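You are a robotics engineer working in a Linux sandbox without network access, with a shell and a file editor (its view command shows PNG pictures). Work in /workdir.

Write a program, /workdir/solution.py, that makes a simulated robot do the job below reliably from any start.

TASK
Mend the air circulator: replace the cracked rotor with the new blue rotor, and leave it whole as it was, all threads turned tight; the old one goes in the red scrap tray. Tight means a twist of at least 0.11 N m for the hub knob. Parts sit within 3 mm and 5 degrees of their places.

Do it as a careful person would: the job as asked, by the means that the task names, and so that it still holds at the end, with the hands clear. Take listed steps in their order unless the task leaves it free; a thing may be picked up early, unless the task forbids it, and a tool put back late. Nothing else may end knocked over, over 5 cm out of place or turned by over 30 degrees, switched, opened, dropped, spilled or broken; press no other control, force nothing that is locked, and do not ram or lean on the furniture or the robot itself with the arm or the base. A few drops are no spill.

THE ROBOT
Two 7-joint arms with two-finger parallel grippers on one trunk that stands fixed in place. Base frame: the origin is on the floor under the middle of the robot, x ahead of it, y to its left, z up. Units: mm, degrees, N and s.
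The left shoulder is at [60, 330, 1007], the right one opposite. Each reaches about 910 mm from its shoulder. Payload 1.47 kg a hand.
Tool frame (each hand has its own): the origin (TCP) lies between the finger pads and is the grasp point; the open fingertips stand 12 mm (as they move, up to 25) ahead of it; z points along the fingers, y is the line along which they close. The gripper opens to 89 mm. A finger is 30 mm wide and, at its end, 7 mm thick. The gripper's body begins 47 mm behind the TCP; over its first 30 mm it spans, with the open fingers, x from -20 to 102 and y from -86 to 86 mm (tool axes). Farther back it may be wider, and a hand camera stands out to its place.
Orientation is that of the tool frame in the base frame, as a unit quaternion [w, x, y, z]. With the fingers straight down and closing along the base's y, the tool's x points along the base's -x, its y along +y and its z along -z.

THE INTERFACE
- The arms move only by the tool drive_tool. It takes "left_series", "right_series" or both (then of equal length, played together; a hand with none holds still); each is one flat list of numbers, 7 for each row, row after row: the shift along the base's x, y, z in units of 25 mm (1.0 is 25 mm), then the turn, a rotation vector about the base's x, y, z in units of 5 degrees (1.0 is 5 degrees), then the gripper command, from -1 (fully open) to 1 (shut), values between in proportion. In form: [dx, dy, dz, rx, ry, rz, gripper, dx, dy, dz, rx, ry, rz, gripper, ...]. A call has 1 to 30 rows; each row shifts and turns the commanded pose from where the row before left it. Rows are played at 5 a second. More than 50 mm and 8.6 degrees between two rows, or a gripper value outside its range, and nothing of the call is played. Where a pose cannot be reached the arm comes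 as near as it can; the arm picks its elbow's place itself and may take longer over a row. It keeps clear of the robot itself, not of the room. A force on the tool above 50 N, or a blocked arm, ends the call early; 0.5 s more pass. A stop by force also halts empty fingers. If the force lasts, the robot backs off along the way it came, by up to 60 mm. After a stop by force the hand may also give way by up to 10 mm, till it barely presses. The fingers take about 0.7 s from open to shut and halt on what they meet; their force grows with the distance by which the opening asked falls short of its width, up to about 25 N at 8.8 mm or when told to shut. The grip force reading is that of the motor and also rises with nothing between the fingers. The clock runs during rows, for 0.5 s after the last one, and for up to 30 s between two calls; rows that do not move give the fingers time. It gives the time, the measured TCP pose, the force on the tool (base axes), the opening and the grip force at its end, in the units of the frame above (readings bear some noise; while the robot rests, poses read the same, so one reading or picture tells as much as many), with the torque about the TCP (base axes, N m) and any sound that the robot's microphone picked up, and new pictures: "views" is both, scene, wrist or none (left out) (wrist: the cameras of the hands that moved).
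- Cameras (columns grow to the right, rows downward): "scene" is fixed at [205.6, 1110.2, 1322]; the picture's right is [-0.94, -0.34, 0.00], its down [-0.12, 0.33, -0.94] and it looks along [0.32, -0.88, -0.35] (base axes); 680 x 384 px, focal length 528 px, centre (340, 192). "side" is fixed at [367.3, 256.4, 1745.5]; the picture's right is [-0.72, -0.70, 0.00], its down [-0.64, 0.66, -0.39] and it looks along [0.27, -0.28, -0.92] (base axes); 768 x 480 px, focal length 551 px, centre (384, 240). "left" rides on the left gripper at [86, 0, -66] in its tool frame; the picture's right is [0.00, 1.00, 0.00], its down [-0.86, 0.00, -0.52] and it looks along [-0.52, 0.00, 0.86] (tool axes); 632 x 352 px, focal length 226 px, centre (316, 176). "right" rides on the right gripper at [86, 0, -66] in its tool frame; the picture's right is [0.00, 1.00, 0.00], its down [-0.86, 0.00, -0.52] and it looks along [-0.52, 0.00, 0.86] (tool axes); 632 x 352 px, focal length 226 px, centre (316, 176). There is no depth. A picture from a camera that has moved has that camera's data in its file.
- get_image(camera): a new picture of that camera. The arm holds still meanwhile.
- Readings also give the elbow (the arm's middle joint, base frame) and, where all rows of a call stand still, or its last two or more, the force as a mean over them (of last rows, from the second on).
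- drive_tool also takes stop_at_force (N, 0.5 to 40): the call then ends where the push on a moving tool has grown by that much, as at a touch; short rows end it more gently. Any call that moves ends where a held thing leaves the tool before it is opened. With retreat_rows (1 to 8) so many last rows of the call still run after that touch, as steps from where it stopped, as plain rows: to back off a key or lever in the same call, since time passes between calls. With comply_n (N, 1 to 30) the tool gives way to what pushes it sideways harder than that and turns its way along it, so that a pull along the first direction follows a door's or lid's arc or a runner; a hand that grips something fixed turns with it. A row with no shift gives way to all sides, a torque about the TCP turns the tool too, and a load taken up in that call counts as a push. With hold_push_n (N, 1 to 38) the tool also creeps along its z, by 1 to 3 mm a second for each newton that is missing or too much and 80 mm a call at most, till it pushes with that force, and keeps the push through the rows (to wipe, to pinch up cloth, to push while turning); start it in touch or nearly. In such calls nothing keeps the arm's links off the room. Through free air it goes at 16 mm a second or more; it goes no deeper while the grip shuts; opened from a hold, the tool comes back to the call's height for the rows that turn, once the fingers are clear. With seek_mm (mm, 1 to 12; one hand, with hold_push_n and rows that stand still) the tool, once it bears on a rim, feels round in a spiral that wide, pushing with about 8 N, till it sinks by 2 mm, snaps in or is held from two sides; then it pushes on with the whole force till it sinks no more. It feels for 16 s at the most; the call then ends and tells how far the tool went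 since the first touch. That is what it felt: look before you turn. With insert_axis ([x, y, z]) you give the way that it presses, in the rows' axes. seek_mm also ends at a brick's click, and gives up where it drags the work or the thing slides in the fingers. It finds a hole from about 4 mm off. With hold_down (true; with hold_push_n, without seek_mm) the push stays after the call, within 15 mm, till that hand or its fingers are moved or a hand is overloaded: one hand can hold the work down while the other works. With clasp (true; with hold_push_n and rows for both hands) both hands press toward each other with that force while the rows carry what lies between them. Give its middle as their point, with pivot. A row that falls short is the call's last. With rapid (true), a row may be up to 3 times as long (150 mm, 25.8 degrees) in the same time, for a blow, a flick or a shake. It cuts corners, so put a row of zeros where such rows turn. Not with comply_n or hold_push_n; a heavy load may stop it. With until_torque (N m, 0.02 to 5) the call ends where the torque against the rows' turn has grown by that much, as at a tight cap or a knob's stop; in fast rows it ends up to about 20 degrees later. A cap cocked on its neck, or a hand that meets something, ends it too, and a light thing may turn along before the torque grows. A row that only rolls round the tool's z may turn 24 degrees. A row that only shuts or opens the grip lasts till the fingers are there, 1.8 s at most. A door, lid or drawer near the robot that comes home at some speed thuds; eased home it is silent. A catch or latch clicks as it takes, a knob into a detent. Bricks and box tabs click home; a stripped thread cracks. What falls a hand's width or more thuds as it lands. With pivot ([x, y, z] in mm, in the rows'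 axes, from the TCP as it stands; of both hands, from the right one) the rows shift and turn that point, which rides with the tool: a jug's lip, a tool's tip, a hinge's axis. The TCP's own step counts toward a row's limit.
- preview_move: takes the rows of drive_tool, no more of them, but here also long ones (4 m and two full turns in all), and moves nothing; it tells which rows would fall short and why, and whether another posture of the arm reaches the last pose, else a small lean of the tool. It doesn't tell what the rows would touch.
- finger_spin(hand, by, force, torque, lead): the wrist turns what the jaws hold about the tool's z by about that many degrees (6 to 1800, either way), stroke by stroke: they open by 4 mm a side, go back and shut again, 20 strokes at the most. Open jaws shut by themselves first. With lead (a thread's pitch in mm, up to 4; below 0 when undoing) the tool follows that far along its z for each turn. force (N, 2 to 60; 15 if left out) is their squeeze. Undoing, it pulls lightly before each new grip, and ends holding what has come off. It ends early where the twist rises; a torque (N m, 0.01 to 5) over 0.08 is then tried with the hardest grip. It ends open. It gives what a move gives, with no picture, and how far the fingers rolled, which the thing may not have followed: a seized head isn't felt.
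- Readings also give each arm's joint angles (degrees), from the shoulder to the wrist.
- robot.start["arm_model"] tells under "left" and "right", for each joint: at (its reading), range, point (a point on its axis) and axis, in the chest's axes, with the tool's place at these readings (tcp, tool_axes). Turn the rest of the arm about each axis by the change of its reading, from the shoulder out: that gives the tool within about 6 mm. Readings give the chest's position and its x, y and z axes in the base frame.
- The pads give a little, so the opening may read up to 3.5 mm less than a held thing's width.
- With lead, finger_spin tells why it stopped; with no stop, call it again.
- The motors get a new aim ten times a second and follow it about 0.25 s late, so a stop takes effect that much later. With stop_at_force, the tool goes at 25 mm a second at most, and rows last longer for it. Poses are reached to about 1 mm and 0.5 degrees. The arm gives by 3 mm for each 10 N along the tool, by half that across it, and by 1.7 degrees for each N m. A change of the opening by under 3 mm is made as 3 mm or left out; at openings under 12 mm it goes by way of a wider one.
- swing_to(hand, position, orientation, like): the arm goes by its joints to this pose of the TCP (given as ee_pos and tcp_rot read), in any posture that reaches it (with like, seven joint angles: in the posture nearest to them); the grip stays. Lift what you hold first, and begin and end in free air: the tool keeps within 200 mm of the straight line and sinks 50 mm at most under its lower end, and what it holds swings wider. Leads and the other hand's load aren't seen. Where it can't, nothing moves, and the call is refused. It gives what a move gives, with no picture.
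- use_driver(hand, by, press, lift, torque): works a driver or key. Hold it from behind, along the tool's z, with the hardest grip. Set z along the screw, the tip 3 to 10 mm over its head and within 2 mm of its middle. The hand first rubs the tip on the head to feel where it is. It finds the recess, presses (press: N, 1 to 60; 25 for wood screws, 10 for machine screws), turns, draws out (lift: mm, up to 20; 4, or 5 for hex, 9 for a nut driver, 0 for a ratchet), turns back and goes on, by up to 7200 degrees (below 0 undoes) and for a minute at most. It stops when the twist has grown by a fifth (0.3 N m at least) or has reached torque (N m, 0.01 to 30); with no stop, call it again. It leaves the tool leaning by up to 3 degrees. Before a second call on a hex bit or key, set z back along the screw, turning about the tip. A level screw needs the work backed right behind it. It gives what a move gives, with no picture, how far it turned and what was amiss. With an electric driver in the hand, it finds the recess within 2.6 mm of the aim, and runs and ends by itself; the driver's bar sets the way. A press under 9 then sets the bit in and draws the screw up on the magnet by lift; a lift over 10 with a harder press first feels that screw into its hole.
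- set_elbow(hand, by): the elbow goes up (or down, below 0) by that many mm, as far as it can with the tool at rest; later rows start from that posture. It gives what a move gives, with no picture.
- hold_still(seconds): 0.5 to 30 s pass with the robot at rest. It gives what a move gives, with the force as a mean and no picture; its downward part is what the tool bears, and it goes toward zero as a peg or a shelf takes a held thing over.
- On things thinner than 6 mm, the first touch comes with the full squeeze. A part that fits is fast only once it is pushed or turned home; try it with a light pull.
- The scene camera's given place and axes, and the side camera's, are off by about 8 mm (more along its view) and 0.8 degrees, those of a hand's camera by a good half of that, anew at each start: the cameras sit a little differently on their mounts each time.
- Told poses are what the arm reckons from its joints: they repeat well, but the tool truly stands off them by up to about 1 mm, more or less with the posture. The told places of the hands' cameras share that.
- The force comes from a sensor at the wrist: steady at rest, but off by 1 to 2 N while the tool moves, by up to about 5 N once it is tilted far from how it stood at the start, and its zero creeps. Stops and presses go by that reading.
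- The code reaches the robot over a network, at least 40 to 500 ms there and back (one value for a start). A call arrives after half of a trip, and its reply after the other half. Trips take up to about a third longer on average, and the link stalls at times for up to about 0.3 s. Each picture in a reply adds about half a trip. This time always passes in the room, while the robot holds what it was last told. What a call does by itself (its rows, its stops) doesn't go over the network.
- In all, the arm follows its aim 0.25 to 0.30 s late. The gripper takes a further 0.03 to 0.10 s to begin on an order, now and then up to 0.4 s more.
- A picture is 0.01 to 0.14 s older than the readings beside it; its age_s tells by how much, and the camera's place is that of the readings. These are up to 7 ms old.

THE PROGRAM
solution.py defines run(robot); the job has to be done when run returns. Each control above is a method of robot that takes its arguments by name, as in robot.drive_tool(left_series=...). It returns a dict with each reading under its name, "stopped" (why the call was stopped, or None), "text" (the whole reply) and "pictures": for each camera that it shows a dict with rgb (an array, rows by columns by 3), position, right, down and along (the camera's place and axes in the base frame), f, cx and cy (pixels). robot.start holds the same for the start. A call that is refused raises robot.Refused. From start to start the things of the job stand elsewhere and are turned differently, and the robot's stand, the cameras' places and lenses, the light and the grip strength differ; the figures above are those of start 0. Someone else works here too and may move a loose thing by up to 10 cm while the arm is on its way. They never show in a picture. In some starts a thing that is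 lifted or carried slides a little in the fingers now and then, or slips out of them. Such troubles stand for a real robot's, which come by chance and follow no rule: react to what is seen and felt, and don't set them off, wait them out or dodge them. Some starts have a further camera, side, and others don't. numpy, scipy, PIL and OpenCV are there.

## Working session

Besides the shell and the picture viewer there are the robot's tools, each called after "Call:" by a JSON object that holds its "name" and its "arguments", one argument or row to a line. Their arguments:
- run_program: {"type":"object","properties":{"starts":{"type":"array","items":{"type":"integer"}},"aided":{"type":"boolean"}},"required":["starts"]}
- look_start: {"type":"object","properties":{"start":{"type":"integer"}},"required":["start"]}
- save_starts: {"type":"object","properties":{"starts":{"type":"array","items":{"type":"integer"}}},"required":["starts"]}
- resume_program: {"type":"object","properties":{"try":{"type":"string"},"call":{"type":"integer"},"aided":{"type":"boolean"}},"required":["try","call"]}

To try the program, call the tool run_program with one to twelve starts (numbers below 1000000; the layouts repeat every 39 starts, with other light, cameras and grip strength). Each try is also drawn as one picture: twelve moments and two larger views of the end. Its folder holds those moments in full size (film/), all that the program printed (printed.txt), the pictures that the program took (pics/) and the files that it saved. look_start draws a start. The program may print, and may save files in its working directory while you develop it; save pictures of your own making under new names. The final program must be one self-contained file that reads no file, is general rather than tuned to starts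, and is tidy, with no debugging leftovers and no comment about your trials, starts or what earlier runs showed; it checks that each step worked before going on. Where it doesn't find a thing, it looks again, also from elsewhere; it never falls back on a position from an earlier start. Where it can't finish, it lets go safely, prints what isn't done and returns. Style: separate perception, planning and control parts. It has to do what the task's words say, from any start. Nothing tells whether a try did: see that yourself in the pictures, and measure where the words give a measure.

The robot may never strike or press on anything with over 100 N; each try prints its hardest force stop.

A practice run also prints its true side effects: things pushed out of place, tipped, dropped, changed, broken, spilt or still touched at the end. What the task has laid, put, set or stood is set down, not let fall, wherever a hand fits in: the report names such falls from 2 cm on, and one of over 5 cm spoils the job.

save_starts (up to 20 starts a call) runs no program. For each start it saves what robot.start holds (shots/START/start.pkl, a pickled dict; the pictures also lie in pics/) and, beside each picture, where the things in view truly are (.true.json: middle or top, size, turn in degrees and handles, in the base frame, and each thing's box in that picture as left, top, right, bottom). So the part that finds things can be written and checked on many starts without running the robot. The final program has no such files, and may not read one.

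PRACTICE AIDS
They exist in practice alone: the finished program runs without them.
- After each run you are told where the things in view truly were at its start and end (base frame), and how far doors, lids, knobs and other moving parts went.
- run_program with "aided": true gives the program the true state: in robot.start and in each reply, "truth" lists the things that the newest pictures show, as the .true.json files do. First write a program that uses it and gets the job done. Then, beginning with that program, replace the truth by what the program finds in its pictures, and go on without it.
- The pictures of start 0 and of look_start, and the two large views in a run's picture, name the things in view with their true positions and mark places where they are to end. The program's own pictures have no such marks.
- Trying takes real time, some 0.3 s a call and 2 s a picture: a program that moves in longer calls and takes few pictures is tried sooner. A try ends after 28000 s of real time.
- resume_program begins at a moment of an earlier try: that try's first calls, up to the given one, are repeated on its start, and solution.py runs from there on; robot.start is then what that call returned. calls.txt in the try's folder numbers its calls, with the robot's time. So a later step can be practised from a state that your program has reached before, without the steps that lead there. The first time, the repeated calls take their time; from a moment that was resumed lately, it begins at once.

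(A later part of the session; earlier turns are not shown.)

```bash
cd /workdir; cat dev/src/d_ctrl.py
```

```text
# ======================================================================================
# Control: one arm
# ======================================================================================

ELBOW_UP = [0, 0, 0, 100, 0, 80, 0]


class Arm:
    """Moves one hand to poses, and keeps its latest readings."""

    def __init__(self, robot, side):
        self.robot, self.side = robot, side
        self.camera = Camera()
        self.reply = robot.start
        self.opening = self.width
        self.load = None     # the part that it carries
        self.held = None     # that part's frame in the hand
        self.source = None   # the way by which it took that part
        self.way = None      # the way by which it has come down
        self.heard = ""      # the sounds of its calls
        self.adopt()

    def reading(self, name):
        return np.array(self.reply[f"{self.side}_{name}"], float)

    @property
    def frame(self):
        w, x, y, z = self.reading("tcp_rot")
        return Frame(self.reading("ee_pos"), Rotation.from_quat([x, y, z, w]).as_matrix())

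    @property
    def width(self):
        return float(self.reading("width"))

    def adopt(self):
        """Take the measured pose as the commanded one. The last joint tells how its heading
        is to be counted."""
        self.aim = self.frame
        pose = Pose.nearest(self.aim)
        roll = self.reading("joint angles")[-1] * (1 if self.side == "right" else -1)
        self.pose = pose._replace(heading=wrap(pose.heading, outward(self.side, pose.p) - roll))

    def call(self, name, **arguments):
        try:
            self.reply = getattr(self.robot, name)(**arguments)
        except self.robot.Refused as refusal:
            self.adopt()
            raise Trouble(f"{name} was refused: {refusal}") from refusal
        self.heard += "".join(line for line in self.reply["text"].splitlines() if line.startswith("heard"))
        return self.reply["stopped"] or ""

    def look(self):
        picture = self.robot.get_image(camera=self.side)["pictures"][self.side]
        return View(picture, self.camera, self.frame, self.width)

    def swing(self, pose):
        x, y, z, w = Rotation.from_matrix(pose.axes).as_quat()
        stopped = self.call("swing_to", hand=self.side, position=pose.p.tolist(),
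                            orientation=[w, x, y, z], like=ELBOW_UP)
        self.adopt()
        if stopped:
            raise Trouble(stopped)

    def rows_through(self, poses, pace):
        """The rows that lead through these poses; the last becomes the commanded pose."""
        rows = []
        for pose in poses:
            if abs(pose.heading - self.pose.heading) > 30:
                pose = unwound(self.side, pose)
            if norm(pose.p - self.aim.p) < 0.05 and pose[1:] == self.pose[1:]:
                continue
            start = self.aim
            slack = rotation_vector(start.axes @ self.pose.axes.T)
            turn = norm(np.subtract(pose[1:], self.pose[1:])) + norm(slack)
            count = int(np.ceil(max(norm(pose.p - start.p) / pace, turn / 8, 1)))
            for share in np.arange(1, count + 1) / count:
                axes = rotation(slack * (1 - share)) @ self.pose.toward(pose, share).axes
                step = Frame(start.p + share * (pose.p - start.p), axes)
                rows.append([*(step.p - self.aim.p) / 25,
                             *rotation_vector(step.axes @ self.aim.axes.T) / 5])
                self.aim = step
            self.pose = pose
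        return rows

    def drive(self, poses=(), opening=None, rest=0, pace=35.0, **options):
        """Go through poses, then rest for some rows. Tells whether a touch ended it."""
        if opening is not None:
            self.opening = opening
        grip = float(np.clip(1 - 2 * self.opening / OPEN, -1, 1))
        rows, stopped = self.rows_through(poses, pace) + [[0.0] * 6] * rest, ""
        for first in range(0, len(rows), 30):
            series = [float(x) for row in rows[first:first + 30] for x in (*row, grip)]
            stopped = self.call("drive_tool", **{f"{self.side}_series": series}, **options)
            if stopped:
                break
        if stopped or "comply_n" in options or "hold_push_n" in options:
            self.adopt()
        if "left the tool" in stopped:
            raise Slipped(f"the {self.side} hand lost what it held")
        if stopped and "as much as was asked" not in stopped and "seek_mm" not in options:
            raise Trouble(stopped)
        return bool(stopped)

    def move(self, *poses, opening=None, within=2.0):
        """Go through free air, and make up for what the arm is off at the end."""
        self.drive(poses, opening, rest=2)
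        for _ in range(2):
            if norm(self.frame.p - self.aim.p) > within or "out of reach" in self.reply["text"]:
                self.adopt()
                self.drive(poses[-1:], rest=2)
        off = self.frame.p - self.aim.p
        if norm(off) > 4 or norm(rotation_vector(self.frame.axes @ self.aim.axes.T)) > 3:
            self.adopt()
            raise Trouble(f"the {self.side} arm does not get to its pose")
        self.aim = self.aim._replace(p=self.aim.p + 0.3 * off)

    def lower(self, pose, force=4.0):
        """Go to a pose by feel, slowly toward the end. Tells whether it touched on the way."""
        rest = norm(pose.p - self.pose.p)
        marks = [*np.arange(rest - 5, 14, -5), *np.arange(min(rest, 14) - 1.75, 0, -1.75), 0]
        return self.drive([pose.toward(self.pose, mark / max(rest, 1e-6)) for mark in marks],
                          stop_at_force=force)

    def press(self, force, *poses, rest=8, **options):
        """Push straight down with this force."""
        self.drive(poses, rest=rest, hold_push_n=force, insert_axis=[0, 0, -1], **options)

    def press_home(self, force):
        """Press, yielding sideways, and ease off again."""
        self.press(force, comply_n=2)
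        if force > 10:
            self.press(2, rest=4, comply_n=2)

    def tug(self):
        """Pull lightly at the gripped part. Tells whether it is fast."""
        return self.drive([self.pose.raised(5)], pace=1.0, stop_at_force=3)

    def shut(self):
        self.drive(opening=0.0, rest=2)
        self.adopt()

    def open(self, opening):
        self.drive(opening=opening, rest=2)

    def spin(self, by, **options):
        """Turn the held knob along its thread. Gives why that ended, and the turn made."""
        stopped = self.call("finger_spin", hand=self.side, by=by, force=25,
                            lead=float(np.copysign(THREAD_PITCH, by)), **options)
        self.adopt()
        self.opening = 0.0 if self.width < PARTS["knob"].width + 3 else self.width
        return stopped, float(self.reply["fingers rolled"])

    def back_out(self):
        """Leave by the way it came."""
        if self.way:
            here = self.pose
            points = (here.at_height(self.way.free.p[2]).p, self.way.aside.p, self.way.high.p)
            self.drive([here._replace(p=vec(x, y, max(z, here.p[2]))) for x, y, z in points], pace=20.0)
            self.way = None

    def travel(self, room, *poses, opening=None):
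        """Go over the top of everything to the first pose, and on through the others."""
        self.back_out()
        depth = self.frame.p[2] - bounds(self.load, self.frame.carry(self.held))[0][2] if self.load else 0
        level = room.cruising_height(depth)
        start, end = (pose.at_height(max(pose.p[2], level)) for pose in (self.pose, poses[0]))
        self.move(start, *way_across(self.side, start, end, self.load in LARGE), end, *poses, opening=opening)
```

```bash
cd /workdir; cat dev/src/e_skill.py
```

```text
# ======================================================================================
# Control: finding, taking and putting things
# ======================================================================================

SURVEY = [("right", Pose(vec(430, -250, 1130), 0, 35)), ("left", Pose(vec(380, 380, 1130), 0, 35)),
          ("right", Pose(vec(430, -50, 1130), 0, 35))]
SURVEY_SHIFTS = (vec(0, 0, 0), vec(-60, -70, 0), vec(50, 40, -30))
ROUND_ABOUT = ((0, 28), (75, 10), (145, 5), (-75, 10), (-145, 5))   # turns and pitches
LIGHT_PUSH = 8.0   # N that seat a loose part


def best_of(fits, share=0.33):
    """The frame of the best sound fit; or None."""
    fits = [found for found in fits if sound(found, share)]
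    return max(fits, key=weight).frame if fits else None


class Hands:
    """Both arms at the bench. One works at a time, the other waits out of its way."""

    def __init__(self, robot):
        self.arms = {side: Arm(robot, side) for side in SHOULDERS}
        self.bench = None
        self.survey_shifts = itertools.cycle(SURVEY_SHIFTS)

    # ---------------------------------------------------------------- getting started

    def survey(self):
        """Find the board and what stands on it. Gives the side of the arm that is to work at
        the circulator; its camera is calibrated."""
        far_views = self.look_from_afar()
        bench, guard = self.bench, self.bench.frames()["guard"]
        sides = [side for side in ("right", "left")   # sockets and free room are on the right
                 if plan_carry(bench.room("guard"), "guard", guard, guard, [side]).side]
        if not sides:
            raise Trouble("the circulator is out of reach")
        arm = self.use(sides[0])
        own = [view for view in far_views if view.camera is arm.camera]
        near = list(self.views_round(arm, bench.fan.point(SHAFT_TOP * UP), 230))
        others = own + self.place_sockets(arm, near + own)
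        self.calibrate_at_fan(arm, near, others, 15)
        bench.board = bench.on_board(fit(own[-1], PIECES["board"], bench.board, 15).frame)
        for name in ("new rotor", "tray"):
            frames = (best_of(found for view in views for found in find_loose(view, name, bench.board, 0))
                      for views in (own, far_views))
            frame = next(filter(None, frames), None)
            if frame:
                bench.loose[name] = bench.on_board(frame)
            else:
                bench.astray.add(name)
        self.feel_board(arm)
        self.calibrate_at_fan(arm, near, others, 0.1)
        return arm.side

    def look_from_afar(self):
        """Place board and circulator roughly, from high up. Gives the pictures."""
        shift, views = next(self.survey_shifts), []
        for side, pose in SURVEY:
            self.arms[side].swing(pose.shifted(shift))
            views.append(self.arms[side].look())
        board = find_board(views)
        if not board:
            raise Trouble("the job board is not in sight")
        for view in views:
            view.balance(board)
        board = fit(views[-1], PIECES["board"], board, 15, vec(20, 20, 20, 0.02, 0.02, 5)).frame
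        bench = Bench(board, None)
        bench.fan = best_of((found for view in views for found in find_fan(view, bench.fitted, board, 0)), 0.2)
        if not bench.fan:
            raise Trouble("the circulator is not in sight")
        self.bench = bench
        return views

    def views_round(self, arm, target, distance):
        room = self.bench.room()
        for turn, pitch in ROUND_ABOUT:
            pose = view_pose(arm.side, room, target, distance, turn, pitch)
            if pose:
                arm.travel(room, pose, opening=OPEN)
                yield arm.look()

    def place_sockets(self, arm, views):
        """Find the peg sockets. Gives the further pictures that this took."""
        bench, further = self.bench, []
        row = find_sockets(views, bench.board)
        if not row:   # the circulator may hide them: look from the board's near edge
            edge = bench.board.point((30 - BOARD_HALF[0], bench.board.local(bench.fan.p)[1], 0))
            further = list(self.views_round(arm, edge, 300))
            row = find_sockets(views + further, bench.board)
        if row:
            bench.put_sockets(row)
        return further

    def calibrate_at_fan(self, arm, near, others, height_spread):
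        """Calibrate a camera on the circulator and the sockets, and so place these exactly."""
        bench = self.bench
        things = [(fan_pieces(bench.fitted), bench.on_board(bench.fan))]
        if "middle socket" in bench.loose:
            things.append((PIECES["sockets"], bench.loose["middle socket"]))
        sightings = [(view, index) for index in range(len(things)) for view in near + others]
        frames, shares = calibrate(arm.camera, sightings, things, height_spread)
        if len(near) < 3 or np.median(shares[:len(near)]) < 0.35:
            raise Trouble("the pictures of the circulator do not agree")
        arm.camera.calibrated, bench.fan = True, frames[0]
        bench.level(bench.fan.p[2])
        for row in frames[1:]:
            bench.put_sockets(row)

    def feel_board(self, arm):
        """Correct the height of the board by a light touch of the fingertips."""
        bench, room, opening = self.bench, self.bench.room(), PARTS["knob"].opening
        spot = plan_spot(room, "knob", bench.fan, [arm.side], [0])
        if not spot:
            return
        way = way_to_grip(arm.side, room, "knob", spot, 0)
        arm.travel(room, way.high, way.aside, way.free, opening=opening)
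        arm.way, touching = way, way.grip.at_height(spot.p[2] + fingertip(opening))
        if arm.lower(touching.raised(-6), 2.0):
            arm.press(3, rest=5)
            off = arm.frame.p[2] - touching.p[2]
            bench.level(spot.p[2] + off * (abs(off) < 4))
        arm.back_out()

    def calibrate_at(self, arm, name):
        frame = self.bench.frames()[name]
        views = list(self.views_round(arm, frame.point(25 * UP), 190))
        frames, shares = calibrate(arm.camera, [(view, 0) for view in views], [(pieces_of(name), frame)], 0.3)
        if len(views) < 3 or np.median(shares) < 0.35:
            arm.camera.mount = np.zeros(6)
            self.bench.astray.add(name)
            raise Trouble(f"the pictures of the {name} do not agree")
        arm.camera.calibrated = True
        if name in self.bench.loose:
            self.bench.loose[name] = frames[0]

    def use(self, side):
        """The arm on this side, with the other one parked."""
        self.park(but=side)
        return self.arms[side]

    def park(self, but=None):
        for side, arm in self.arms.items():
            if side != but and norm(arm.pose.p - PARKING[side].p) > 20:
                arm.travel(self.bench.room(), PARKING[side])

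    # ---------------------------------------------------------------- seeing

    def see(self, view, name, reach=5.0):
        """Correct where a thing is from a picture; it has to be about where it was."""
        bench = self.bench
        if name in bench.fitted or name == "motor":
            found = fit(view, fan_pieces(bench.fitted), bench.fan, reach)
            if sound(found, 0.4):   # from close by, the guard's wires hide too much of it
                bench.fan = bench.on_board(found.frame)
            elif not sound(found, 0.15):
                bench.astray.add("motor")
                raise Trouble("the circulator is not where it was")
            if name in ("motor", "guard") + PEGS:
                return bench.frames()[name]
            reach = 2.5
        frame = bench.frames()[name]
        in_socket = name in PEGS and frame.tilt < 45 and name not in bench.awry
        found = (fit(view, pieces_of(name)[:1], frame, 2.0, WELL_KNOWN) if in_socket
                 else fit_near(view, pieces_of(name), frame, reach))
        if not sound(found):
            if in_socket or name in bench.awry:   # it may be half hidden: the grip will tell
                return frame
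            bench.astray.add(name)
            raise Trouble(f"the {name} is not where it was")
        seen = Frame(vec(*found.frame.p[:2], frame.p[2]), found.frame.axes)
        if name in bench.loose:
            bench.loose[name] = seen
        return seen

    def see_held(self, arm):
        """Look how the load sits in the hand. Gives the picture, with the load left out."""
        view = arm.look()
        found = fit_held(view, arm.load, arm.held)
        if sound(found, 0.33 if arm.load in LARGE else 0.5):
            arm.held = view.tool.relate(found.frame)
        view.cover(view.tool.carry(arm.held).point(SHELLS[kind_of(arm.load)]))
        return view

    def lookouts(self, near, first_distance=260):
        """Pictures from above `near`, then over the whole board and from all round."""
        board = self.bench.board
        targets = [(near, first_distance, 0, 28)]
        targets += [(board.point((0, y, 0)), 380, 0, 30) for y in (-260, 0, 260)]
        targets += [(target, 280, turn, 0) for target in (near, self.bench.fan.p) for turn in (80, -80, 150, -150)]
        for target, distance, turn, pitch in targets:
            sides = sorted(self.arms, key=lambda side: norm(target - SHOULDERS[side])
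                           + 250 * (not self.arms[side].camera.calibrated))
            for side in sides:
                room = self.bench.room()
                pose = None if self.arms[side].load else view_pose(side, room, target, distance, turn, pitch)
                if pose:
                    arm = self.use(side)
                    arm.travel(room, pose, opening=OPEN)
                    yield arm.look()
                    break

    def scan_board(self, name):
        """Look for a thing that should stand where it was, or else on the board."""
        bench = self.bench
        last = bench.frames().get(name, bench.board)
        for view in self.lookouts(last.p):
            if name == "motor":
                frame = best_of(find_fan(view, bench.fitted, bench.board, last.yaw))
                bench.fan = bench.on_board(frame or bench.fan)
            elif name in bench.fitted:
                frame = best_of([fit(view, pieces_of(name), last)])
            else:
                frame = best_of(found for found in find_loose(view, name, bench.board, last.yaw)
                                if bench.vacant(name, found.frame.point(core_of(name))))
                if frame:
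                    bench.loose[name] = bench.on_board(frame)
            if frame:
                return True
        return False

    def track_down(self, name):
        """Look from all round for a part that may lie any way, also on top of others."""
        bench = self.bench
        last = bench.frames().get(name, bench.fan)
        places = [bench.on_board(last).p, bench.fan.p] + [bench.board.point((0, y, 0)) for y in (-280, 0, 280)]
        for place in places:
            arms = [arm for arm in self.arms.values() if arm.camera.calibrated and not arm.load]
            for arm in sorted(arms, key=lambda arm: norm(place - SHOULDERS[arm.side]))[:1]:
                views = list(self.views_round(self.use(arm.side), place + 50 * UP, 260))
                if len(views) < GOOD_VIEWS:
                    continue
                frame = best_of(find_fallen(views, name, place, lambda points: bench.vacant(name, points)))
                if frame:
                    period = PARTS[kind_of(name)].period or 1
                    turn = wrap(frame.yaw, last.yaw, period) - frame.yaw
                    bench.settle(name, frame.carry(upright(ORIGIN, turn)))
                    return True
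        return False

    def search(self, name):
        """Look for a thing that has gone astray."""
        standing = name not in self.bench.awry and name not in PEGS
        if not (standing and self.scan_board(name) or kind_of(name) in PARTS and self.track_down(name)):
            raise Trouble(f"the {name} is nowhere to be seen")
        self.bench.astray.remove(name)

    def lose(self, arm, name):
        """Note that a part has fallen. Till it is found, the hands keep clear of the highest
        place on which it can have landed."""
        bench, frame = self.bench, arm.frame.carry(arm.held)
        bench.remove(name)
        bench.loose[name] = upright(vec(*frame.p[:2], min(frame.p[2], bench.fan.p[2] + SHAFT_TOP)), frame.yaw)
        bench.astray.add(name)
        bench.awry.add(name)
        arm.load = None

    def note_losses(self):
        for arm in self.arms.values():
            if arm.load and arm.width < PARTS[kind_of(arm.load)].width / 2:
                self.lose(arm, arm.load)

    def recover(self):
        """After a trouble: note what a hand has lost, and take the hands out of the work."""
        self.note_losses()
        for arm in self.arms.values():
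            if not arm.load and arm.opening == 0:
                arm.open(max(arm.width + 12, 30))
            arm.back_out()

    # ---------------------------------------------------------------- taking

    def carrier(self, name):
        return next((arm for arm in self.arms.values() if arm.load == name), None)

    def grasp(self, arm, name, way):
        """Come down this way, look once more, and shut the fingers on a part."""
        if not way.grip:
            raise Trouble(f"the {arm.side} hand cannot get at the {name}")
        part, room, planned = PARTS[kind_of(name)], self.bench.room(), self.bench.frames()[name]
        over = least_rise(name, planned)
        arm.travel(room, way.high, way.aside, opening=part.opening)
        arm.way = way
        if arm.drive([way.free, way.grip.raised(over)], pace=5.0, stop_at_force=8):
            self.bench.astray.add(name)
            raise Trouble(f"something is in the way of the hand at the {name}")
        seen = self.see(arm.look(), name, 8)
        arm.way = way = way.shifted(seen.p - planned.p)
        arm.move(way.grip.raised(over))
        if arm.drive([way.grip], pace=4.0, stop_at_force=5):
            self.bench.astray.add(name)
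            raise Trouble(f"the fingers have come down on something at the {name}")
        before = arm.frame
        arm.shut()
        if name in PEGS and 1.2 < arm.width - part.width < 8:   # the fingers have its seat, too
            arm.open(part.opening)
            arm.move(arm.pose.raised(2.5))
            arm.shut()
        if abs(arm.width - part.width) > 3:
            self.bench.astray.add(name)
            raise Trouble(f"the fingers have not got the {name}")
        held = before.relate(seen)
        arm.held = held._replace(p=held.p - vec(0, held.point(part.height / 2 * UP)[1], 0))

    def lift(self, arm, name):
        """Draw the gripped part straight up till it is free."""
        start, stuck = arm.pose, False
        try:
            free = start.raised(max(arm.way.free.p[2] - start.p[2], 8))
            stuck = arm.drive([free], pace=5.0, stop_at_force=16)
        finally:
            if not stuck:
                self.bench.remove(name)
                arm.load, arm.source = name, arm.way
        if stuck:
            arm.lower(start)
            raise Trouble(f"the {name} does not come free")

    def pick_up(self, name, side, plan, *options):
        """Take up a part by the way that the planner `plan` gives."""
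        arm = self.use(side)
        if not arm.camera.calibrated:
            self.calibrate_at(arm, name)
        self.grasp(arm, name, plan(side, self.bench.room(name), name, self.bench.frames()[name], *options))
        self.lift(arm, name)
        return arm

    def take(self, name, side, pitch):
        """Take up a part so that, with the part upright, the hand has this pitch."""
        if self.bench.frames()[name].tilt > 45:
            return self.pick_up(name, side, way_to_raise)
        return self.pick_up(name, side, way_to_grip, pitch)

    # ---------------------------------------------------------------- putting

    def arrive(self, arm, way):
        """Bring the load down this way, as far as `aside`."""
        if not way.grip:
            raise Trouble(f"the {arm.side} hand cannot get the {arm.load} to its place")
        self.use(arm.side).travel(self.bench.room(), way.high, way.aside)
        arm.way = way

    def let_go(self, arm, name, place, fitted=False):
        """Open the hand on a part that is at `place`, or fitted at that seat."""
        (self.bench.fitted if fitted else self.bench.loose)[name] = place
        arm.load = None
        arm.open(PARTS[kind_of(name)].opening)
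        arm.move(arm.pose.raised(26))

    def set_down(self, arm, spot):
        """Stand the load on the board or in the tray."""
        bench, name = self.bench, arm.load
        way = way_to_put(arm.side, bench.room(), name, arm.held, spot, 360 if name == "guard" else None)
        self.arrive(arm, way)
        yaw = way.grip.frame.carry(arm.held).yaw
        view = self.see_held(arm)
        if spot.p[2] > bench.board.p[2] + TRAY_FLOOR / 2:
            self.see(view, "tray", 12)
            spot = bench.tray_floor()
        spot = upright(spot.p, yaw)
        pose = self.hover(arm, spot)
        if not arm.lower(pose.raised(-8), 3.0) or arm.pose.p[2] > pose.p[2] + 8:
            bench.astray |= {"knob", *LARGE} & set(bench.loose)
            raise Trouble(f"the {name} does not come to stand")
        self.let_go(arm, name, spot)
        self.see(arm.look(), name)

    def lay_down(self, arm, bed):
        """Lay the load on its side, and look where it has come to rest."""
        name = arm.load
        way = way_to_lay(arm.side, self.bench.room(), name, arm.held, bed)
        self.arrive(arm, way)
        arm.move(way.free)
        if not arm.lower(way.grip.raised(-8), 3.0):
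            raise Trouble(f"the {name} does not come down on the board")
        self.bench.astray.add(name)
        self.bench.awry.add(name)
        self.let_go(arm, name, bed)
        self.search(name)

    def put_back(self):
        """Leave each load where it was taken from."""
        for arm in self.arms.values():
            if arm.load:
                self.arrive(arm, arm.source)
                arm.move(arm.source.free)
                arm.lower(arm.source.grip, 3.0)
                self.let_go(arm, arm.load, arm.frame.carry(arm.held))

    def hover(self, arm, target):
        """Bring the load straight over `target`. Gives the pose that has it there."""
        pose = holding(arm.held, target)
        arm.way = way = arm.way.shifted(pose.p - arm.way.grip.p)
        arm.move(pose.shifted(way.free.p - way.grip.p))
        return pose

    def line_up(self, arm, seat, period):
        """Bring the load over a seat on the circulator. Gives the pose that seats it."""
        bench, name = self.bench, arm.load
        way = way_to_put(arm.side, bench.room(), name, arm.held, bench.fan.carry(seat), period)
        self.arrive(arm, way)
        turn = way.grip.frame.carry(arm.held).yaw - bench.fan.yaw
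        view = self.see_held(arm)
        if name != "guard":   # the guard hides the motor
            self.see(view, "motor")
        return self.hover(arm, upright(bench.fan.carry(seat).p, bench.fan.yaw + turn))

    def insert(self, arm, pose, entry, force=LIGHT_PUSH):
        """Feed the load into or onto its seat, which it meets `entry` mm above `pose`.
        Gives how many mm short of it the load is left."""
        def short():
            return arm.frame.p[2] - pose.p[2]

        arm.move(pose.raised(min(entry + 5, arm.pose.p[2] - pose.p[2])), within=1.0)
        touched = arm.drive([pose.raised(-4)], pace=2.0, stop_at_force=4)
        if touched and short() > entry / 2:
            arm.press(LIGHT_PUSH, seek_mm=4)
        if short() < entry - 2 and (touched and short() > 1.0 or force > 10):
            arm.press_home(force)
        return short()

    def put_on_shaft(self, arm):
        name, seat = arm.load, SEATS["rotor"]
        pose = self.line_up(arm, seat, 90)
        if self.insert(arm, pose, SHAFT_TOP - ROTOR_SEAT) > 8:
            raise Trouble(f"the {name} does not go down the shaft")
        yaw = self.bench.fan.relate(pose.frame.carry(arm.held)).yaw
        self.let_go(arm, name, upright(seat.p, yaw), fitted=True)
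        self.see(arm.look(), name)

    def stand_in_socket(self, arm, socket):
        name, room = arm.load, self.bench.room()
        way = way_to_put(arm.side, room, name, arm.held, socket, None)
        self.arrive(arm, way)
        yaw = way.grip.frame.carry(arm.held).yaw
        found = fit(self.see_held(arm), PIECES["socket"], upright(socket.p - SOCKET_HEIGHT * UP), 4, WELL_KNOWN)
        socket = upright(vec(*(found.frame if sound(found, 0.5) else socket).p[:2], socket.p[2]), yaw)
        if self.insert(arm, self.hover(arm, socket), PEG_SHANK) > 6:
            raise Trouble(f"the {name} does not go into the socket")
        self.let_go(arm, name, upright(vec(*arm.frame.carry(arm.held).p[:2], socket.p[2]), yaw))
```

```bash
cd /workdir; cat dev/src/f_job.py; cat dev/dbg.py; cat dev/inj.py; cat dev/ed.py
```

```text
# ======================================================================================
# The job
# ======================================================================================

TRIES = 8
TIGHT = 0.24     # N m for the hub knob: about twice the least that counts as tight
PEG_PUSH = 20.0  # N that snap a peg home


class Job:
    """The steps of the repair. Each goes on from wherever a trouble has left things."""

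    def __init__(self, robot):
        self.hands = Hands(robot)
        self.lead = None   # the side of the arm that works at the circulator
        self.kept = {}     # the spots that are kept free for old rotor and guard

    @property
    def bench(self):
        return self.hands.bench

    def steps(self):
        return [("find the things", self.find_things),
                ("take out the pegs", self.take_out_pegs),
                ("take off the guard", self.take_off_guard),
                ("unscrew the knob", self.unscrew_knob),
                ("take off the old rotor", self.take_off_rotor),
                ("fit the new rotor", self.fit_rotor),
                ("screw the knob tight", self.screw_knob),
                ("fit the guard", self.fit_guard),
                ("press the pegs home", self.fit_pegs),
                ("put the old rotor in the scrap tray", self.scrap_rotor)]

    def attempt(self, title, step):
        """Try a step till it works. After every second failure a load is put down, so that
        it is taken and seen afresh."""
        for failures in range(TRIES):
            try:
                if failures and self.lead:
                    self.hands.recover()
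                    if failures % 2 == 0:
                        self.stow_loads()
                if self.lead:
                    self.restore_order()
                step()
                return True
            except Trouble as trouble:
                print(f"{title}: {trouble}")
        return False

    def restore_order(self):
        """Find what has gone astray, and put down properly what lies awry. A part may need
        several moves for that."""
        for name in sorted(self.bench.astray):
            self.hands.search(name)
        for name in sorted(self.bench.awry) * 3:
            if name in self.bench.awry:
                self.rescue(name)
        if self.bench.awry:
            raise Trouble(f"the {min(self.bench.awry)} still lies awry")

    def rescue(self, name):
        """Take up a part that lies awry, best with the arm that needs it next, and stow it."""
        self.stow_loads()
        bench = self.bench
        room, frame = bench.room(name), bench.frames()[name]
        next_user = nearest_side(SHOULDERS, bench.tray_floor().p) if name == "old rotor" else self.lead
        costs = {side: way_to_rescue(side, room, name, frame).cost + 2 * (side != next_user) for side in SHOULDERS}
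        side = min(costs, key=costs.get)
        if costs[side] == np.inf and name == "old rotor" and bench.in_tray(name):
            bench.awry.remove(name)
        else:
            self.stow(self.hands.pick_up(name, side, way_to_rescue))

    def finish(self):
        """Put down what the hands still hold, and take them clear of the work."""
        hands = self.hands
        for step in (hands.recover, self.stow_loads, hands.put_back, hands.park) if self.lead else ():
            for _ in range(3):
                try:
                    step()
                    break
                except Trouble as trouble:
                    print(f"clear the hands: {trouble}")
                    hands.note_losses()

    # ---------------------------------------------------------------- where parts wait

    def find_things(self):
        self.lead = self.hands.survey()

    def keep_spots(self):
        """Keep room for the large parts before the small ones are put down."""
        bench = self.bench
        if self.way_to_tray().cost > 0.7:
            self.kept["old rotor"] = plan_spot(bench.room(), "old rotor", bench.fan, SHOULDERS)
        self.kept["guard"] = self.spot_for("guard", [[self.lead]])

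    def rooms(self, name):
        """The room for a part that is to wait: first with the kept spots left free."""
        kept = [(other, spot) for other, spot in self.kept.items()
                if spot and other != name and other in self.bench.fitted]
        return [self.bench.room(name, kept[first:]) for first in range(len(kept) + 1)]

    def spot_for(self, name, choices, movers=None):
        """A spot to which one of the `movers` can bring a part, and from which all the arms
        of one of the `choices` can take it; or None."""
        arm = self.hands.carrier(name)
        frame = arm.frame.carry(arm.held) if arm else self.bench.frames()[name]
        free = self.bench.room(name)

        def getting_there(spot):
            if arm:
                return way_to_put(arm.side, free, name, arm.held, spot, 360 if name == "guard" else None).cost
            return plan_carry(free, name, frame, spot, movers, all_pitches(name)).cost if movers else 0.0

        spots = (plan_spot(room, name, self.bench.on_board(frame), sides, pitches_for(name), getting_there)
                 for sides in choices for room in self.rooms(name))
        return next(filter(None, spots), None)

    def set_aside(self, name, choices, movers):
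        spot = self.spot_for(name, choices, movers)
        if not spot:
            raise Trouble(f"there is no room for the {name}")
        self.hands.set_down(self.take_for(name, spot, movers, all_pitches(name)), spot)

    def lay_aside(self, arm):
        beds = (plan_bed(room, arm.load, arm.held, arm.pose.p, self.lead) for room in self.rooms(arm.load))
        bed = next(filter(None, beds), None)
        if not bed:
            raise Trouble(f"there is no room to lay the {arm.load}")
        self.hands.lay_down(arm, bed)

    def stow(self, arm):
        """Stand the load on the board, or lay it there if it cannot stand. The old rotor goes
        into the tray if it can, and back onto the shaft if there is no room for it."""
        bench, name = self.bench, arm.load
        if name in PEGS or not -40 < holding(arm.held, upright(ORIGIN)).pitch < 60:
            self.lay_aside(arm)
        elif name != "old rotor":
            self.set_aside(name, [[self.lead], [arm.side]], [arm.side])
        elif way_to_put(arm.side, bench.room(), name, arm.held, bench.tray_floor(), None).grip:
            self.hands.set_down(arm, bench.tray_floor())
        elif bench.fitted or self.spot_for(name, [[arm.side]]):
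            self.set_aside(name, [SHOULDERS, [arm.side]], [arm.side])
        else:
            self.hands.put_on_shaft(arm)

    def stow_loads(self):
        for arm in self.hands.arms.values():
            if arm.load:
                self.stow(arm)

    def take_for(self, name, target, sides, pitches=PITCHES):
        """The arm that holds a part, after taking it up so that it can go to `target`."""
        arm = self.hands.carrier(name)
        if arm:
            return arm
        carry = plan_carry(self.bench.room(name), name, self.bench.frames()[name], target, sides, pitches)
        if not carry.side:
            raise Trouble(f"no arm can bring the {name} to its place")
        return self.hands.take(name, carry.side, carry.pitch)

    def fetch(self, name, target, sides):
        """Like take_for; a part that these arms cannot get is handed over on the board."""
        pitches = pitches_for(name)
        if not self.hands.carrier(name):
            carry = plan_carry(self.bench.room(name), name, self.bench.frames()[name], target, sides, pitches)
            if carry.cost > DETOUR:
                self.set_aside(name, [[nearest_side(sides, target.p)]], SHOULDERS)
        return self.take_for(name, target, sides, pitches)

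    def way_to_tray(self):
        """How the old rotor goes from where it is into the tray, with nothing over it."""
        frames = self.bench.frames()
        room = Room(self.bench.board, [(name, frame) for name, frame in frames.items()
                                       if name != "old rotor" and name not in self.bench.fitted])
        return plan_carry(room, "old rotor", frames["old rotor"], self.bench.tray_floor(), SHOULDERS)

    # ---------------------------------------------------------------- taking apart

    def take_costs(self, peg):
        """What it costs to take a peg, for each grip there is to choose from. A peg that
        lies, or is in the hand already, leaves no choice."""
        if self.hands.carrier(peg):
            return vec(0)
        room, frame = self.bench.room(peg), self.bench.frames()[peg]
        if frame.tilt > 45:
            return vec(way_to_raise(self.lead, room, peg, frame).cost)
        return peg_costs(self.lead, room, peg, frame)

    def put_costs(self, peg, seat):
        """What it costs to put a peg into a seat, for the same grips."""
        room, arm, frame = self.bench.room(peg), self.hands.carrier(peg), self.bench.frames().get(peg)
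        if not arm and frame.tilt < 45:
            return peg_costs(self.lead, room, peg, seat)
        held = arm.held if arm else raising_grip(peg, frame).frame.relate(frame)
        return vec(way_to_put(self.lead, room, peg, held, seat, None).cost)

    def take_peg(self, peg, costs):
        """The arm that holds a peg, after taking it up with the pitch that costs least."""
        return self.hands.carrier(peg) or self.hands.take(peg, self.lead, PEG_PITCHES[costs.argmin()])

    def take_out_pegs(self):
        """Each to the socket that suits it; where none does, flat onto the board."""
        bench, hands = self.bench, self.hands
        if not self.kept:
            self.keep_spots()
        while pegs := [peg for peg in PEGS if peg not in bench.loose]:
            pegs = [peg for peg in pegs if hands.carrier(peg)] or pegs
            sockets = bench.empty(bench.sockets())
            sources = [self.take_costs(peg) for peg in pegs]
            targets = [self.put_costs(pegs[0], socket) for socket in sockets]
            pairs = match_pegs(sources, targets)
            if pairs:
                source, target = pairs[0]
                arm = self.take_peg(pegs[source], sources[source] + targets[target])
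                hands.stand_in_socket(arm, sockets[target])
            else:
                self.lay_aside(self.take_peg(pegs[0], sources[0] + abs(PEG_PITCHES + 30) / 30))

    def take_off_guard(self):
        if "guard" not in self.bench.loose:
            self.set_aside("guard", [[self.lead]], [self.lead])

    def grip_knob(self):
        arm, bench = self.hands.use(self.lead), self.bench
        self.hands.grasp(arm, "knob", way_to_grip(arm.side, bench.room("knob"), "knob", bench.frames()["knob"], 0))
        return arm

    def spin_knob(self, arm, by, ending, **options):
        """Turn the knob till the spinning ends in this way. Tells whether it did."""
        bench = self.bench
        for _ in range(4):
            stopped, turn = arm.spin(by, **options)
            if arm.width < PARTS["knob"].width / 2:
                self.hands.lose(arm, "knob")
                raise Slipped("the knob has left the fingers")
            height = bench.fitted["knob"].p[2] - THREAD_PITCH * turn / 360
            bench.fitted["knob"] = upright(np.clip(height, KNOB_SEAT, THREAD_START) * UP)
            if ending in stopped:
                return True
        return False

    def spin_off_knob(self, arm):
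        if not self.spin_knob(arm, -1800, "come off"):
            raise Trouble("the knob does not come off its thread")
        self.hands.lift(arm, "knob")

    def unscrew_knob(self):
        if "knob" in self.bench.fitted:
            self.spin_off_knob(self.grip_knob())
        if "knob" not in self.bench.loose:
            self.set_aside("knob", [[self.lead]], [self.lead])

    def take_off_rotor(self):
        """Straight into the tray where an arm can do that well, else onto the board."""
        name, floor = "old rotor", self.bench.tray_floor()
        self.stow_loads()
        if name in self.bench.loose:
            return
        cost = self.way_to_tray().cost
        if cost < 0.7 or cost < np.inf and not self.spot_for(name, [SHOULDERS], [self.lead]):
            self.hands.set_down(self.take_for(name, floor, SHOULDERS), floor)
        else:
            self.set_aside(name, [SHOULDERS, [self.lead]], [self.lead])

    # ---------------------------------------------------------------- putting together

    def fit_rotor(self):
        if "new rotor" not in self.bench.fitted:
            self.hands.put_on_shaft(self.fetch("new rotor", self.bench.fan.carry(SEATS["rotor"]), [self.lead]))

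    def start_knob(self):
        """Set the knob on the shaft and turn it, lightly pressed, till its thread has taken."""
        start = upright(THREAD_START * UP)
        arm = self.fetch("knob", self.bench.fan.carry(start), [self.lead])
        if self.hands.insert(arm, self.hands.line_up(arm, start, None), SHAFT_TOP - THREAD_START) > 5:
            raise Trouble("the knob does not go onto the shaft")
        arm.press(4, arm.pose._replace(heading=arm.pose.heading - 110), rest=2, comply_n=2)
        if not arm.tug():
            raise Trouble("the knob does not take its thread")
        arm.load, self.bench.fitted["knob"] = None, start
        return arm

    def screw_knob(self):
        bench = self.bench
        arm = self.grip_knob() if "knob" in bench.fitted else self.start_knob()
        tight = self.spin_knob(arm, 1800, "rose to the torque", torque=TIGHT)
        if not tight or bench.fitted["knob"].p[2] > KNOB_SEAT + 2.5:
            self.spin_off_knob(arm)
            self.stow_loads()
            raise Trouble("the knob does not run down its thread")
        bench.fitted["knob"] = SEATS["knob"]
        arm.open(PARTS["knob"].opening)

    def fit_guard(self):
        bench, hands, seat = self.bench, self.hands, SEATS["guard"]
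        if "guard" in bench.fitted:
            return
        if not hands.carrier("guard"):
            hands.see(next(hands.lookouts(bench.fan.carry(seat).p, 200)), "motor")
        arm = self.fetch("guard", bench.fan.carry(seat), [self.lead])
        if hands.insert(arm, hands.line_up(arm, seat, 360), 4.6) > 2:
            raise Trouble("the guard does not sit down on the motor")
        hands.let_go(arm, "guard", seat, fitted=True)
        hands.see(arm.look(), "guard")

    def fit_pegs(self):
        """Each into the lug that it came from. Detours go first: they need empty lugs."""
        bench, hands = self.bench, self.hands
        for _ in range(4 * len(PEGS)):
            self.restore_order()
            pegs = [peg for peg in PEGS if peg not in bench.fitted or peg in bench.slack]
            if not pegs:
                return
            pegs = list(filter(hands.carrier, pegs)) or sorted(bench.slack) or pegs
            if pegs[0] in bench.slack and norm(bench.fitted[pegs[0]].p - LUG_SEATS[pegs[0]].p) < 2 * PEG_CATCH:
                self.press_peg_again(pegs[0])
                continue
            route = min(map(self.route_for, pegs),
                        key=lambda route: (route.cost == np.inf, route.direct, route.cost))
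            if route.cost == np.inf:
                self.lay_anew(route.peg)
            elif route.seat.p[2] < bench.fan.p[2] + PEG_SEAT / 2:
                hands.stand_in_socket(self.take_peg(route.peg, route.grips), route.seat)
            else:
                self.fit_peg(self.take_peg(route.peg, route.grips), bench.fan.relate(route.seat), route.direct)
        raise Trouble("the pegs do not get to their lugs")

    def route_for(self, peg):
        """How a peg gets to its lug: directly, or by way of a socket or another lug, where
        it is taken anew with a grip that suits its own lug better."""
        bench, room = self.bench, self.bench.room(peg)
        lug, source = bench.fan.carry(LUG_SEATS[peg]), self.take_costs(peg)
        grips = source + self.put_costs(peg, lug)
        routes = [Route(grips.min(), peg, grips, lug, True)]
        if grips.min() >= DETOUR and source.min() < np.inf:
            final = peg_costs(self.lead, room, peg, lug)
            for seat in bench.empty(bench.sockets() + bench.lugs()):
                grips = source + self.put_costs(peg, seat)
                onward = peg_costs(self.lead, room, peg, seat) + final
                routes.append(Route(grips.min() + onward.min(), peg, grips, seat, False))
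        return min(routes, key=lambda route: route.cost)

    def lay_anew(self, peg):
        """Lay a peg that has no route where the hand can raise it."""
        arm, frame = self.hands.carrier(peg), self.bench.frames().get(peg)
        if not arm:
            if frame.tilt < 45 or self.take_costs(peg).min() < np.inf:
                raise Trouble(f"the {peg} cannot be brought to its lug")
            arm = self.hands.pick_up(peg, self.lead, way_to_rescue)
        self.lay_aside(arm)

    def fit_peg(self, arm, seat, home):
        """Put the held peg into a lug. Unless it snaps home, it is left there slack."""
        peg, hands = arm.load, self.hands
        pose = hands.line_up(arm, seat, None)
        arm.heard = ""
        short = hands.insert(arm, pose, PEG_SHANK - 1, PEG_PUSH if home else LIGHT_PUSH)
        snapped = "snap" in arm.heard
        if not snapped:
            if short > PEG_CATCH + 4:
                raise Trouble(f"the {peg} does not go into the lug")
            self.bench.slack.add(peg)
            seat = seat.carry(upright(PEG_CATCH * UP))
        hands.let_go(arm, peg, seat, fitted=True)

    def press_peg_again(self, peg):
        bench, hands = self.bench, self.hands
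        arm, frame = hands.use(self.lead), bench.frames()[peg]
        pitch = PEG_PITCHES[self.take_costs(peg).argmin()]
        hands.grasp(arm, peg, way_to_grip(arm.side, bench.room(peg), peg, frame, pitch))
        arm.heard = ""
        arm.press_home(PEG_PUSH)
        if "snap" not in arm.heard and not arm.tug():
            hands.lift(arm, peg)
            raise Trouble(f"the {peg} does not snap home")
        bench.slack.remove(peg)
        hands.let_go(arm, peg, LUG_SEATS[peg], fitted=True)

    def scrap_rotor(self):
        name, floor = "old rotor", self.bench.tray_floor()
        if not self.bench.in_tray(name):
            self.hands.set_down(self.fetch(name, floor, SHOULDERS), floor)


def run(robot):
    job = Job(robot)
    steps = job.steps()
    while steps and job.attempt(*steps[0]):
        steps.pop(0)
    job.finish()
    print("Not done: " + "; ".join(title for title, _ in steps) if steps else "The circulator is mended.")


# ---- development logging
import pickle as _pk, sys as _sys, traceback as _tb
_LOG=open('log.txt','w',buffering=1); _SN=[]; _TR={}; _ST={'t':0,'job':None}
def _log(*a): print(f"{_ST['t']:6.1f}",*a,file=_LOG)
def _r(v,n=1): return np.round(np.array(v,float),n).tolist()
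def _caller(k=2,n=3):
    f=_sys._getframe(k); o=[]
    while f and len(o)<n:
        if not f.f_code.co_name.startswith(('_','<')): o.append(f.f_code.co_name)
        f=f.f_back
    return '<'.join(o)
def _look(self):
    r=self.robot.get_image(camera=self.side); p=r['pictures'][self.side]; v=View(p,self.camera,self.frame,self.width); v.index=len(_SN)
    d=dict(p); d.update(name=f'{len(_SN)} {_caller()}',tool=tuple(self.frame),width=self.width,truth=r.get('truth',[]),side=self.side,mount=self.camera.mount.copy(),cast=self.camera.cast.copy(),fits=[],t=_ST['t'],load=self.load); _SN.append(d); v.rec=d
    _log('LOOK',d['name']); return v
Arm.look=_look
_NAMES={'guard':('wire guard',None),'motor':('circulator motor',None),'peg':('guard peg',2.5),'knob':('hub knob',11),'new rotor':('new blue rotor',15),'old rotor':('cracked rotor',15)}
_fit=fit
def fit(view,pieces,guess,*a,**k):
    f=_fit(view,pieces,guess,*a,**k)
    key=next((n for n,p in PIECES.items() if pieces[0] is p[0]),'fan'); c=_caller(2,2)
    view.rec['fits'].append((key,[tuple(p) for p in pieces],tuple(f.frame),tuple(guess),f.share,f.count,c))
    if 'find_' in c and f.share<.3 or key=='socket' and 'find_' in c: return f
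    e=''
    tn,h=_NAMES.get(key,(None,None)); fr=f.frame
    if key in('fan','motor'): tn='circulator motor'; mid=fr.point((14,0,65))
    elif key=='guard': mid=fr.point((14,0,28))
    elif tn: mid=fr.point((0,0,h))
    ts=[t for t in view.rec['truth'] if t['name']==tn]
    if ts:
        t=min(ts,key=lambda t:norm(t['centre']-mid)); per={'peg':0,'knob':0,'new rotor':90,'old rotor':90}.get(key,120)
        e=f"err {_r(mid-t['centre'])}"+(f" yaw {wrap(fr.yaw-t['yaw']-90,0,per):.1f}" if per else '')+f" tilt {fr.tilt:.1f}/{t['tilt']}"
    _log('   fit',key,c,f'{f.share:.2f}/{f.count}','moved',_r(f.frame.p-guess.p),round(norm(rotation_vector(f.frame.axes@guess.axes.T)),1),e); return f
_call=Arm.call
def _call2(self,name,**k):
    s=_call(self,name,**k); r=self.reply; _ST['t']=r['time']
    extra=[x[:110] for x in r['text'].split('\n') if not x.startswith(('left_','right_','time','chest','left joints','right joints'))]
    o={n:v for n,v in k.items() if not n.endswith('series') and n not in('hand','like','orientation','position','insert_axis')}
    po=Pose.nearest(self.frame)
    _log(self.side[0],_caller(2,4),o or '',_r(po.p),_r(po[1:],0),'F',_r(self.reading('contact_force'),0),'w',self.width,[x.replace("the force on the tool changed by as much as was asked","TOUCH").split('; the comm')[0] for x in extra] or '')
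    return s
Arm.call=_call2
_att=Job.attempt
def _attempt(self,title,step):
    _log('=====',title); _ST['job']=self
    def st():
        try: step()
        except Trouble as t: _log('!!!!!',t); raise
    return _att(self,title,st)
Job.attempt=_attempt
_cal=calibrate
def calibrate(camera,*a):
    fr,sh=_cal(camera,*a); _log('CAL',_r(camera.mount,2),[_r(f.p) for f in fr],_r(sh,2)); return fr,sh
_run=run
def run(robot):
    try: _run(robot)
    except Exception: print(_tb.format_exc()[-900:])
    finally: _pk.dump(_SN,open('snaps.pkl','wb'))
_ff=find_fallen
def find_fallen(views,name,near,vacant):
    fs=_ff(views,name,near,vacant); key=kind_of(name) if name in PEGS else name; tn,h=_NAMES[key]
    ts={tuple(t['centre']):t for v in views for t in v.rec['truth'] if t['name']==tn}
    b=_ST['job'].bench if _ST['job'] else None
    views[0].rec['fallen']=dict(name=name,near=near,n=len(views),frames={k:tuple(f) for k,f in b.frames().items()} if b else {})
    for f in sorted(fs,key=weight)[::-1][:2]: _log('   fallen',name,f'{f.share:.2f}/{f.count}','at',_r(f.frame.point((14,0,28) if key=='guard' else (0,0,h))),'tilt',round(f.frame.tilt))
    _log('   truth',[(t['centre'],t['tilt']) for t in ts.values()])
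    if fs:
        f=max(fs,key=weight)
        for v in views: v.rec['fits'].append((key+' fallen',[tuple(p) for p in pieces_of(name)],tuple(f.frame),tuple(f.frame),f.share,f.count,'fallen'))
    return fs
_fb=Hands.feel_board
def _fb2(self,arm):
    z=self.bench.board.p[2]; _fb(self,arm); _log('FELT',round(z,2),'->',round(self.bench.board.p[2],2))
Hands.feel_board=_fb2


# ---- fault injection: let things fall on purpose
_I={'rng':None,'left':None,'done':set()}
_lift=Hands.lift
def _lift2(self,arm,name):
    if _I['rng'] is None: _I['rng']=np.random.default_rng(int(norm(np.array(arm.robot.start['right_ee_pos'])+arm.robot.start['left_ee_pos'])*1000)%100000+_SEED)
    r=_I['rng']; k=kind_of(name) if name in PEGS else name
    _I['left']=None
    if k not in _I['done'] and r.random()<_P.get(k,0): _I['left']=int(r.integers(3,36)); _I['kind']=k
    return _lift(self,arm,name)
Hands.lift=_lift2
_call3=Arm.call
def _call4(self,name,**k):
    key=f'{self.side}_series'
    if self.opening>0: _I['left']=None
    if name=='drive_tool' and _I['left'] is not None and 'hold_push_n' not in k:
        rows=np.array(k[key]).reshape(-1,7)
        if len(rows)<=_I['left']: _I['left']-=len(rows)
        else:
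            n=_I['left']; _I['left']=None; _I['done'].add(_I['kind']); rows=rows[:min(n+4,len(rows))].copy(); rows[n:,6]=1-2*(self.width+9)/OPEN
            _log('INJECT',_I['kind'],n)
            _call3(self,name,**{key:rows.ravel().tolist()}); _call3(self,name,**{key:[0,0,0,0,0,0,rows[-1,6]]*3}); _call3(self,name,**{key:[0,0,0,0,0,0,1]*4})
            return 'the held thing left the tool'
    return _call3(self,name,**k)
Arm.call=_call4
_SEED=0; _P={'peg':.3,'guard':.5,'knob':.6,'old rotor':.5,'new rotor':.6}
import re
def sub(f,a,b,n=1):
    p='/workdir/dev/src/'+f; s=open(p).read()
    assert s.count(a)==n,(f,a[:60],s.count(a)); open(p,'w').write(s.replace(a,b))
def func(f,name,new):
    """replace def name (top-level or method) by new text"""
    p='/workdir/dev/src/'+f; L=open(p).read().split('\n')
    i=[k for k,l in enumerate(L) if re.match(rf'\s*def {name}\(',l)]; assert len(i)==1,(name,i); i=i[0]
    ind=len(L[i])-len(L[i].lstrip()); j=i+1
    while j<len(L) and (not L[j].strip() or len(L[j])-len(L[j].lstrip())>ind): j+=1
    while not L[j-1].strip(): j-=1
    new=new.strip('\n').split('\n') if new.strip() else []
    if not new:
        while j<len(L) and not L[j].strip(): j+=1
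    open(p,'w').write('\n'.join(L[:i]+new+L[j:]))
```

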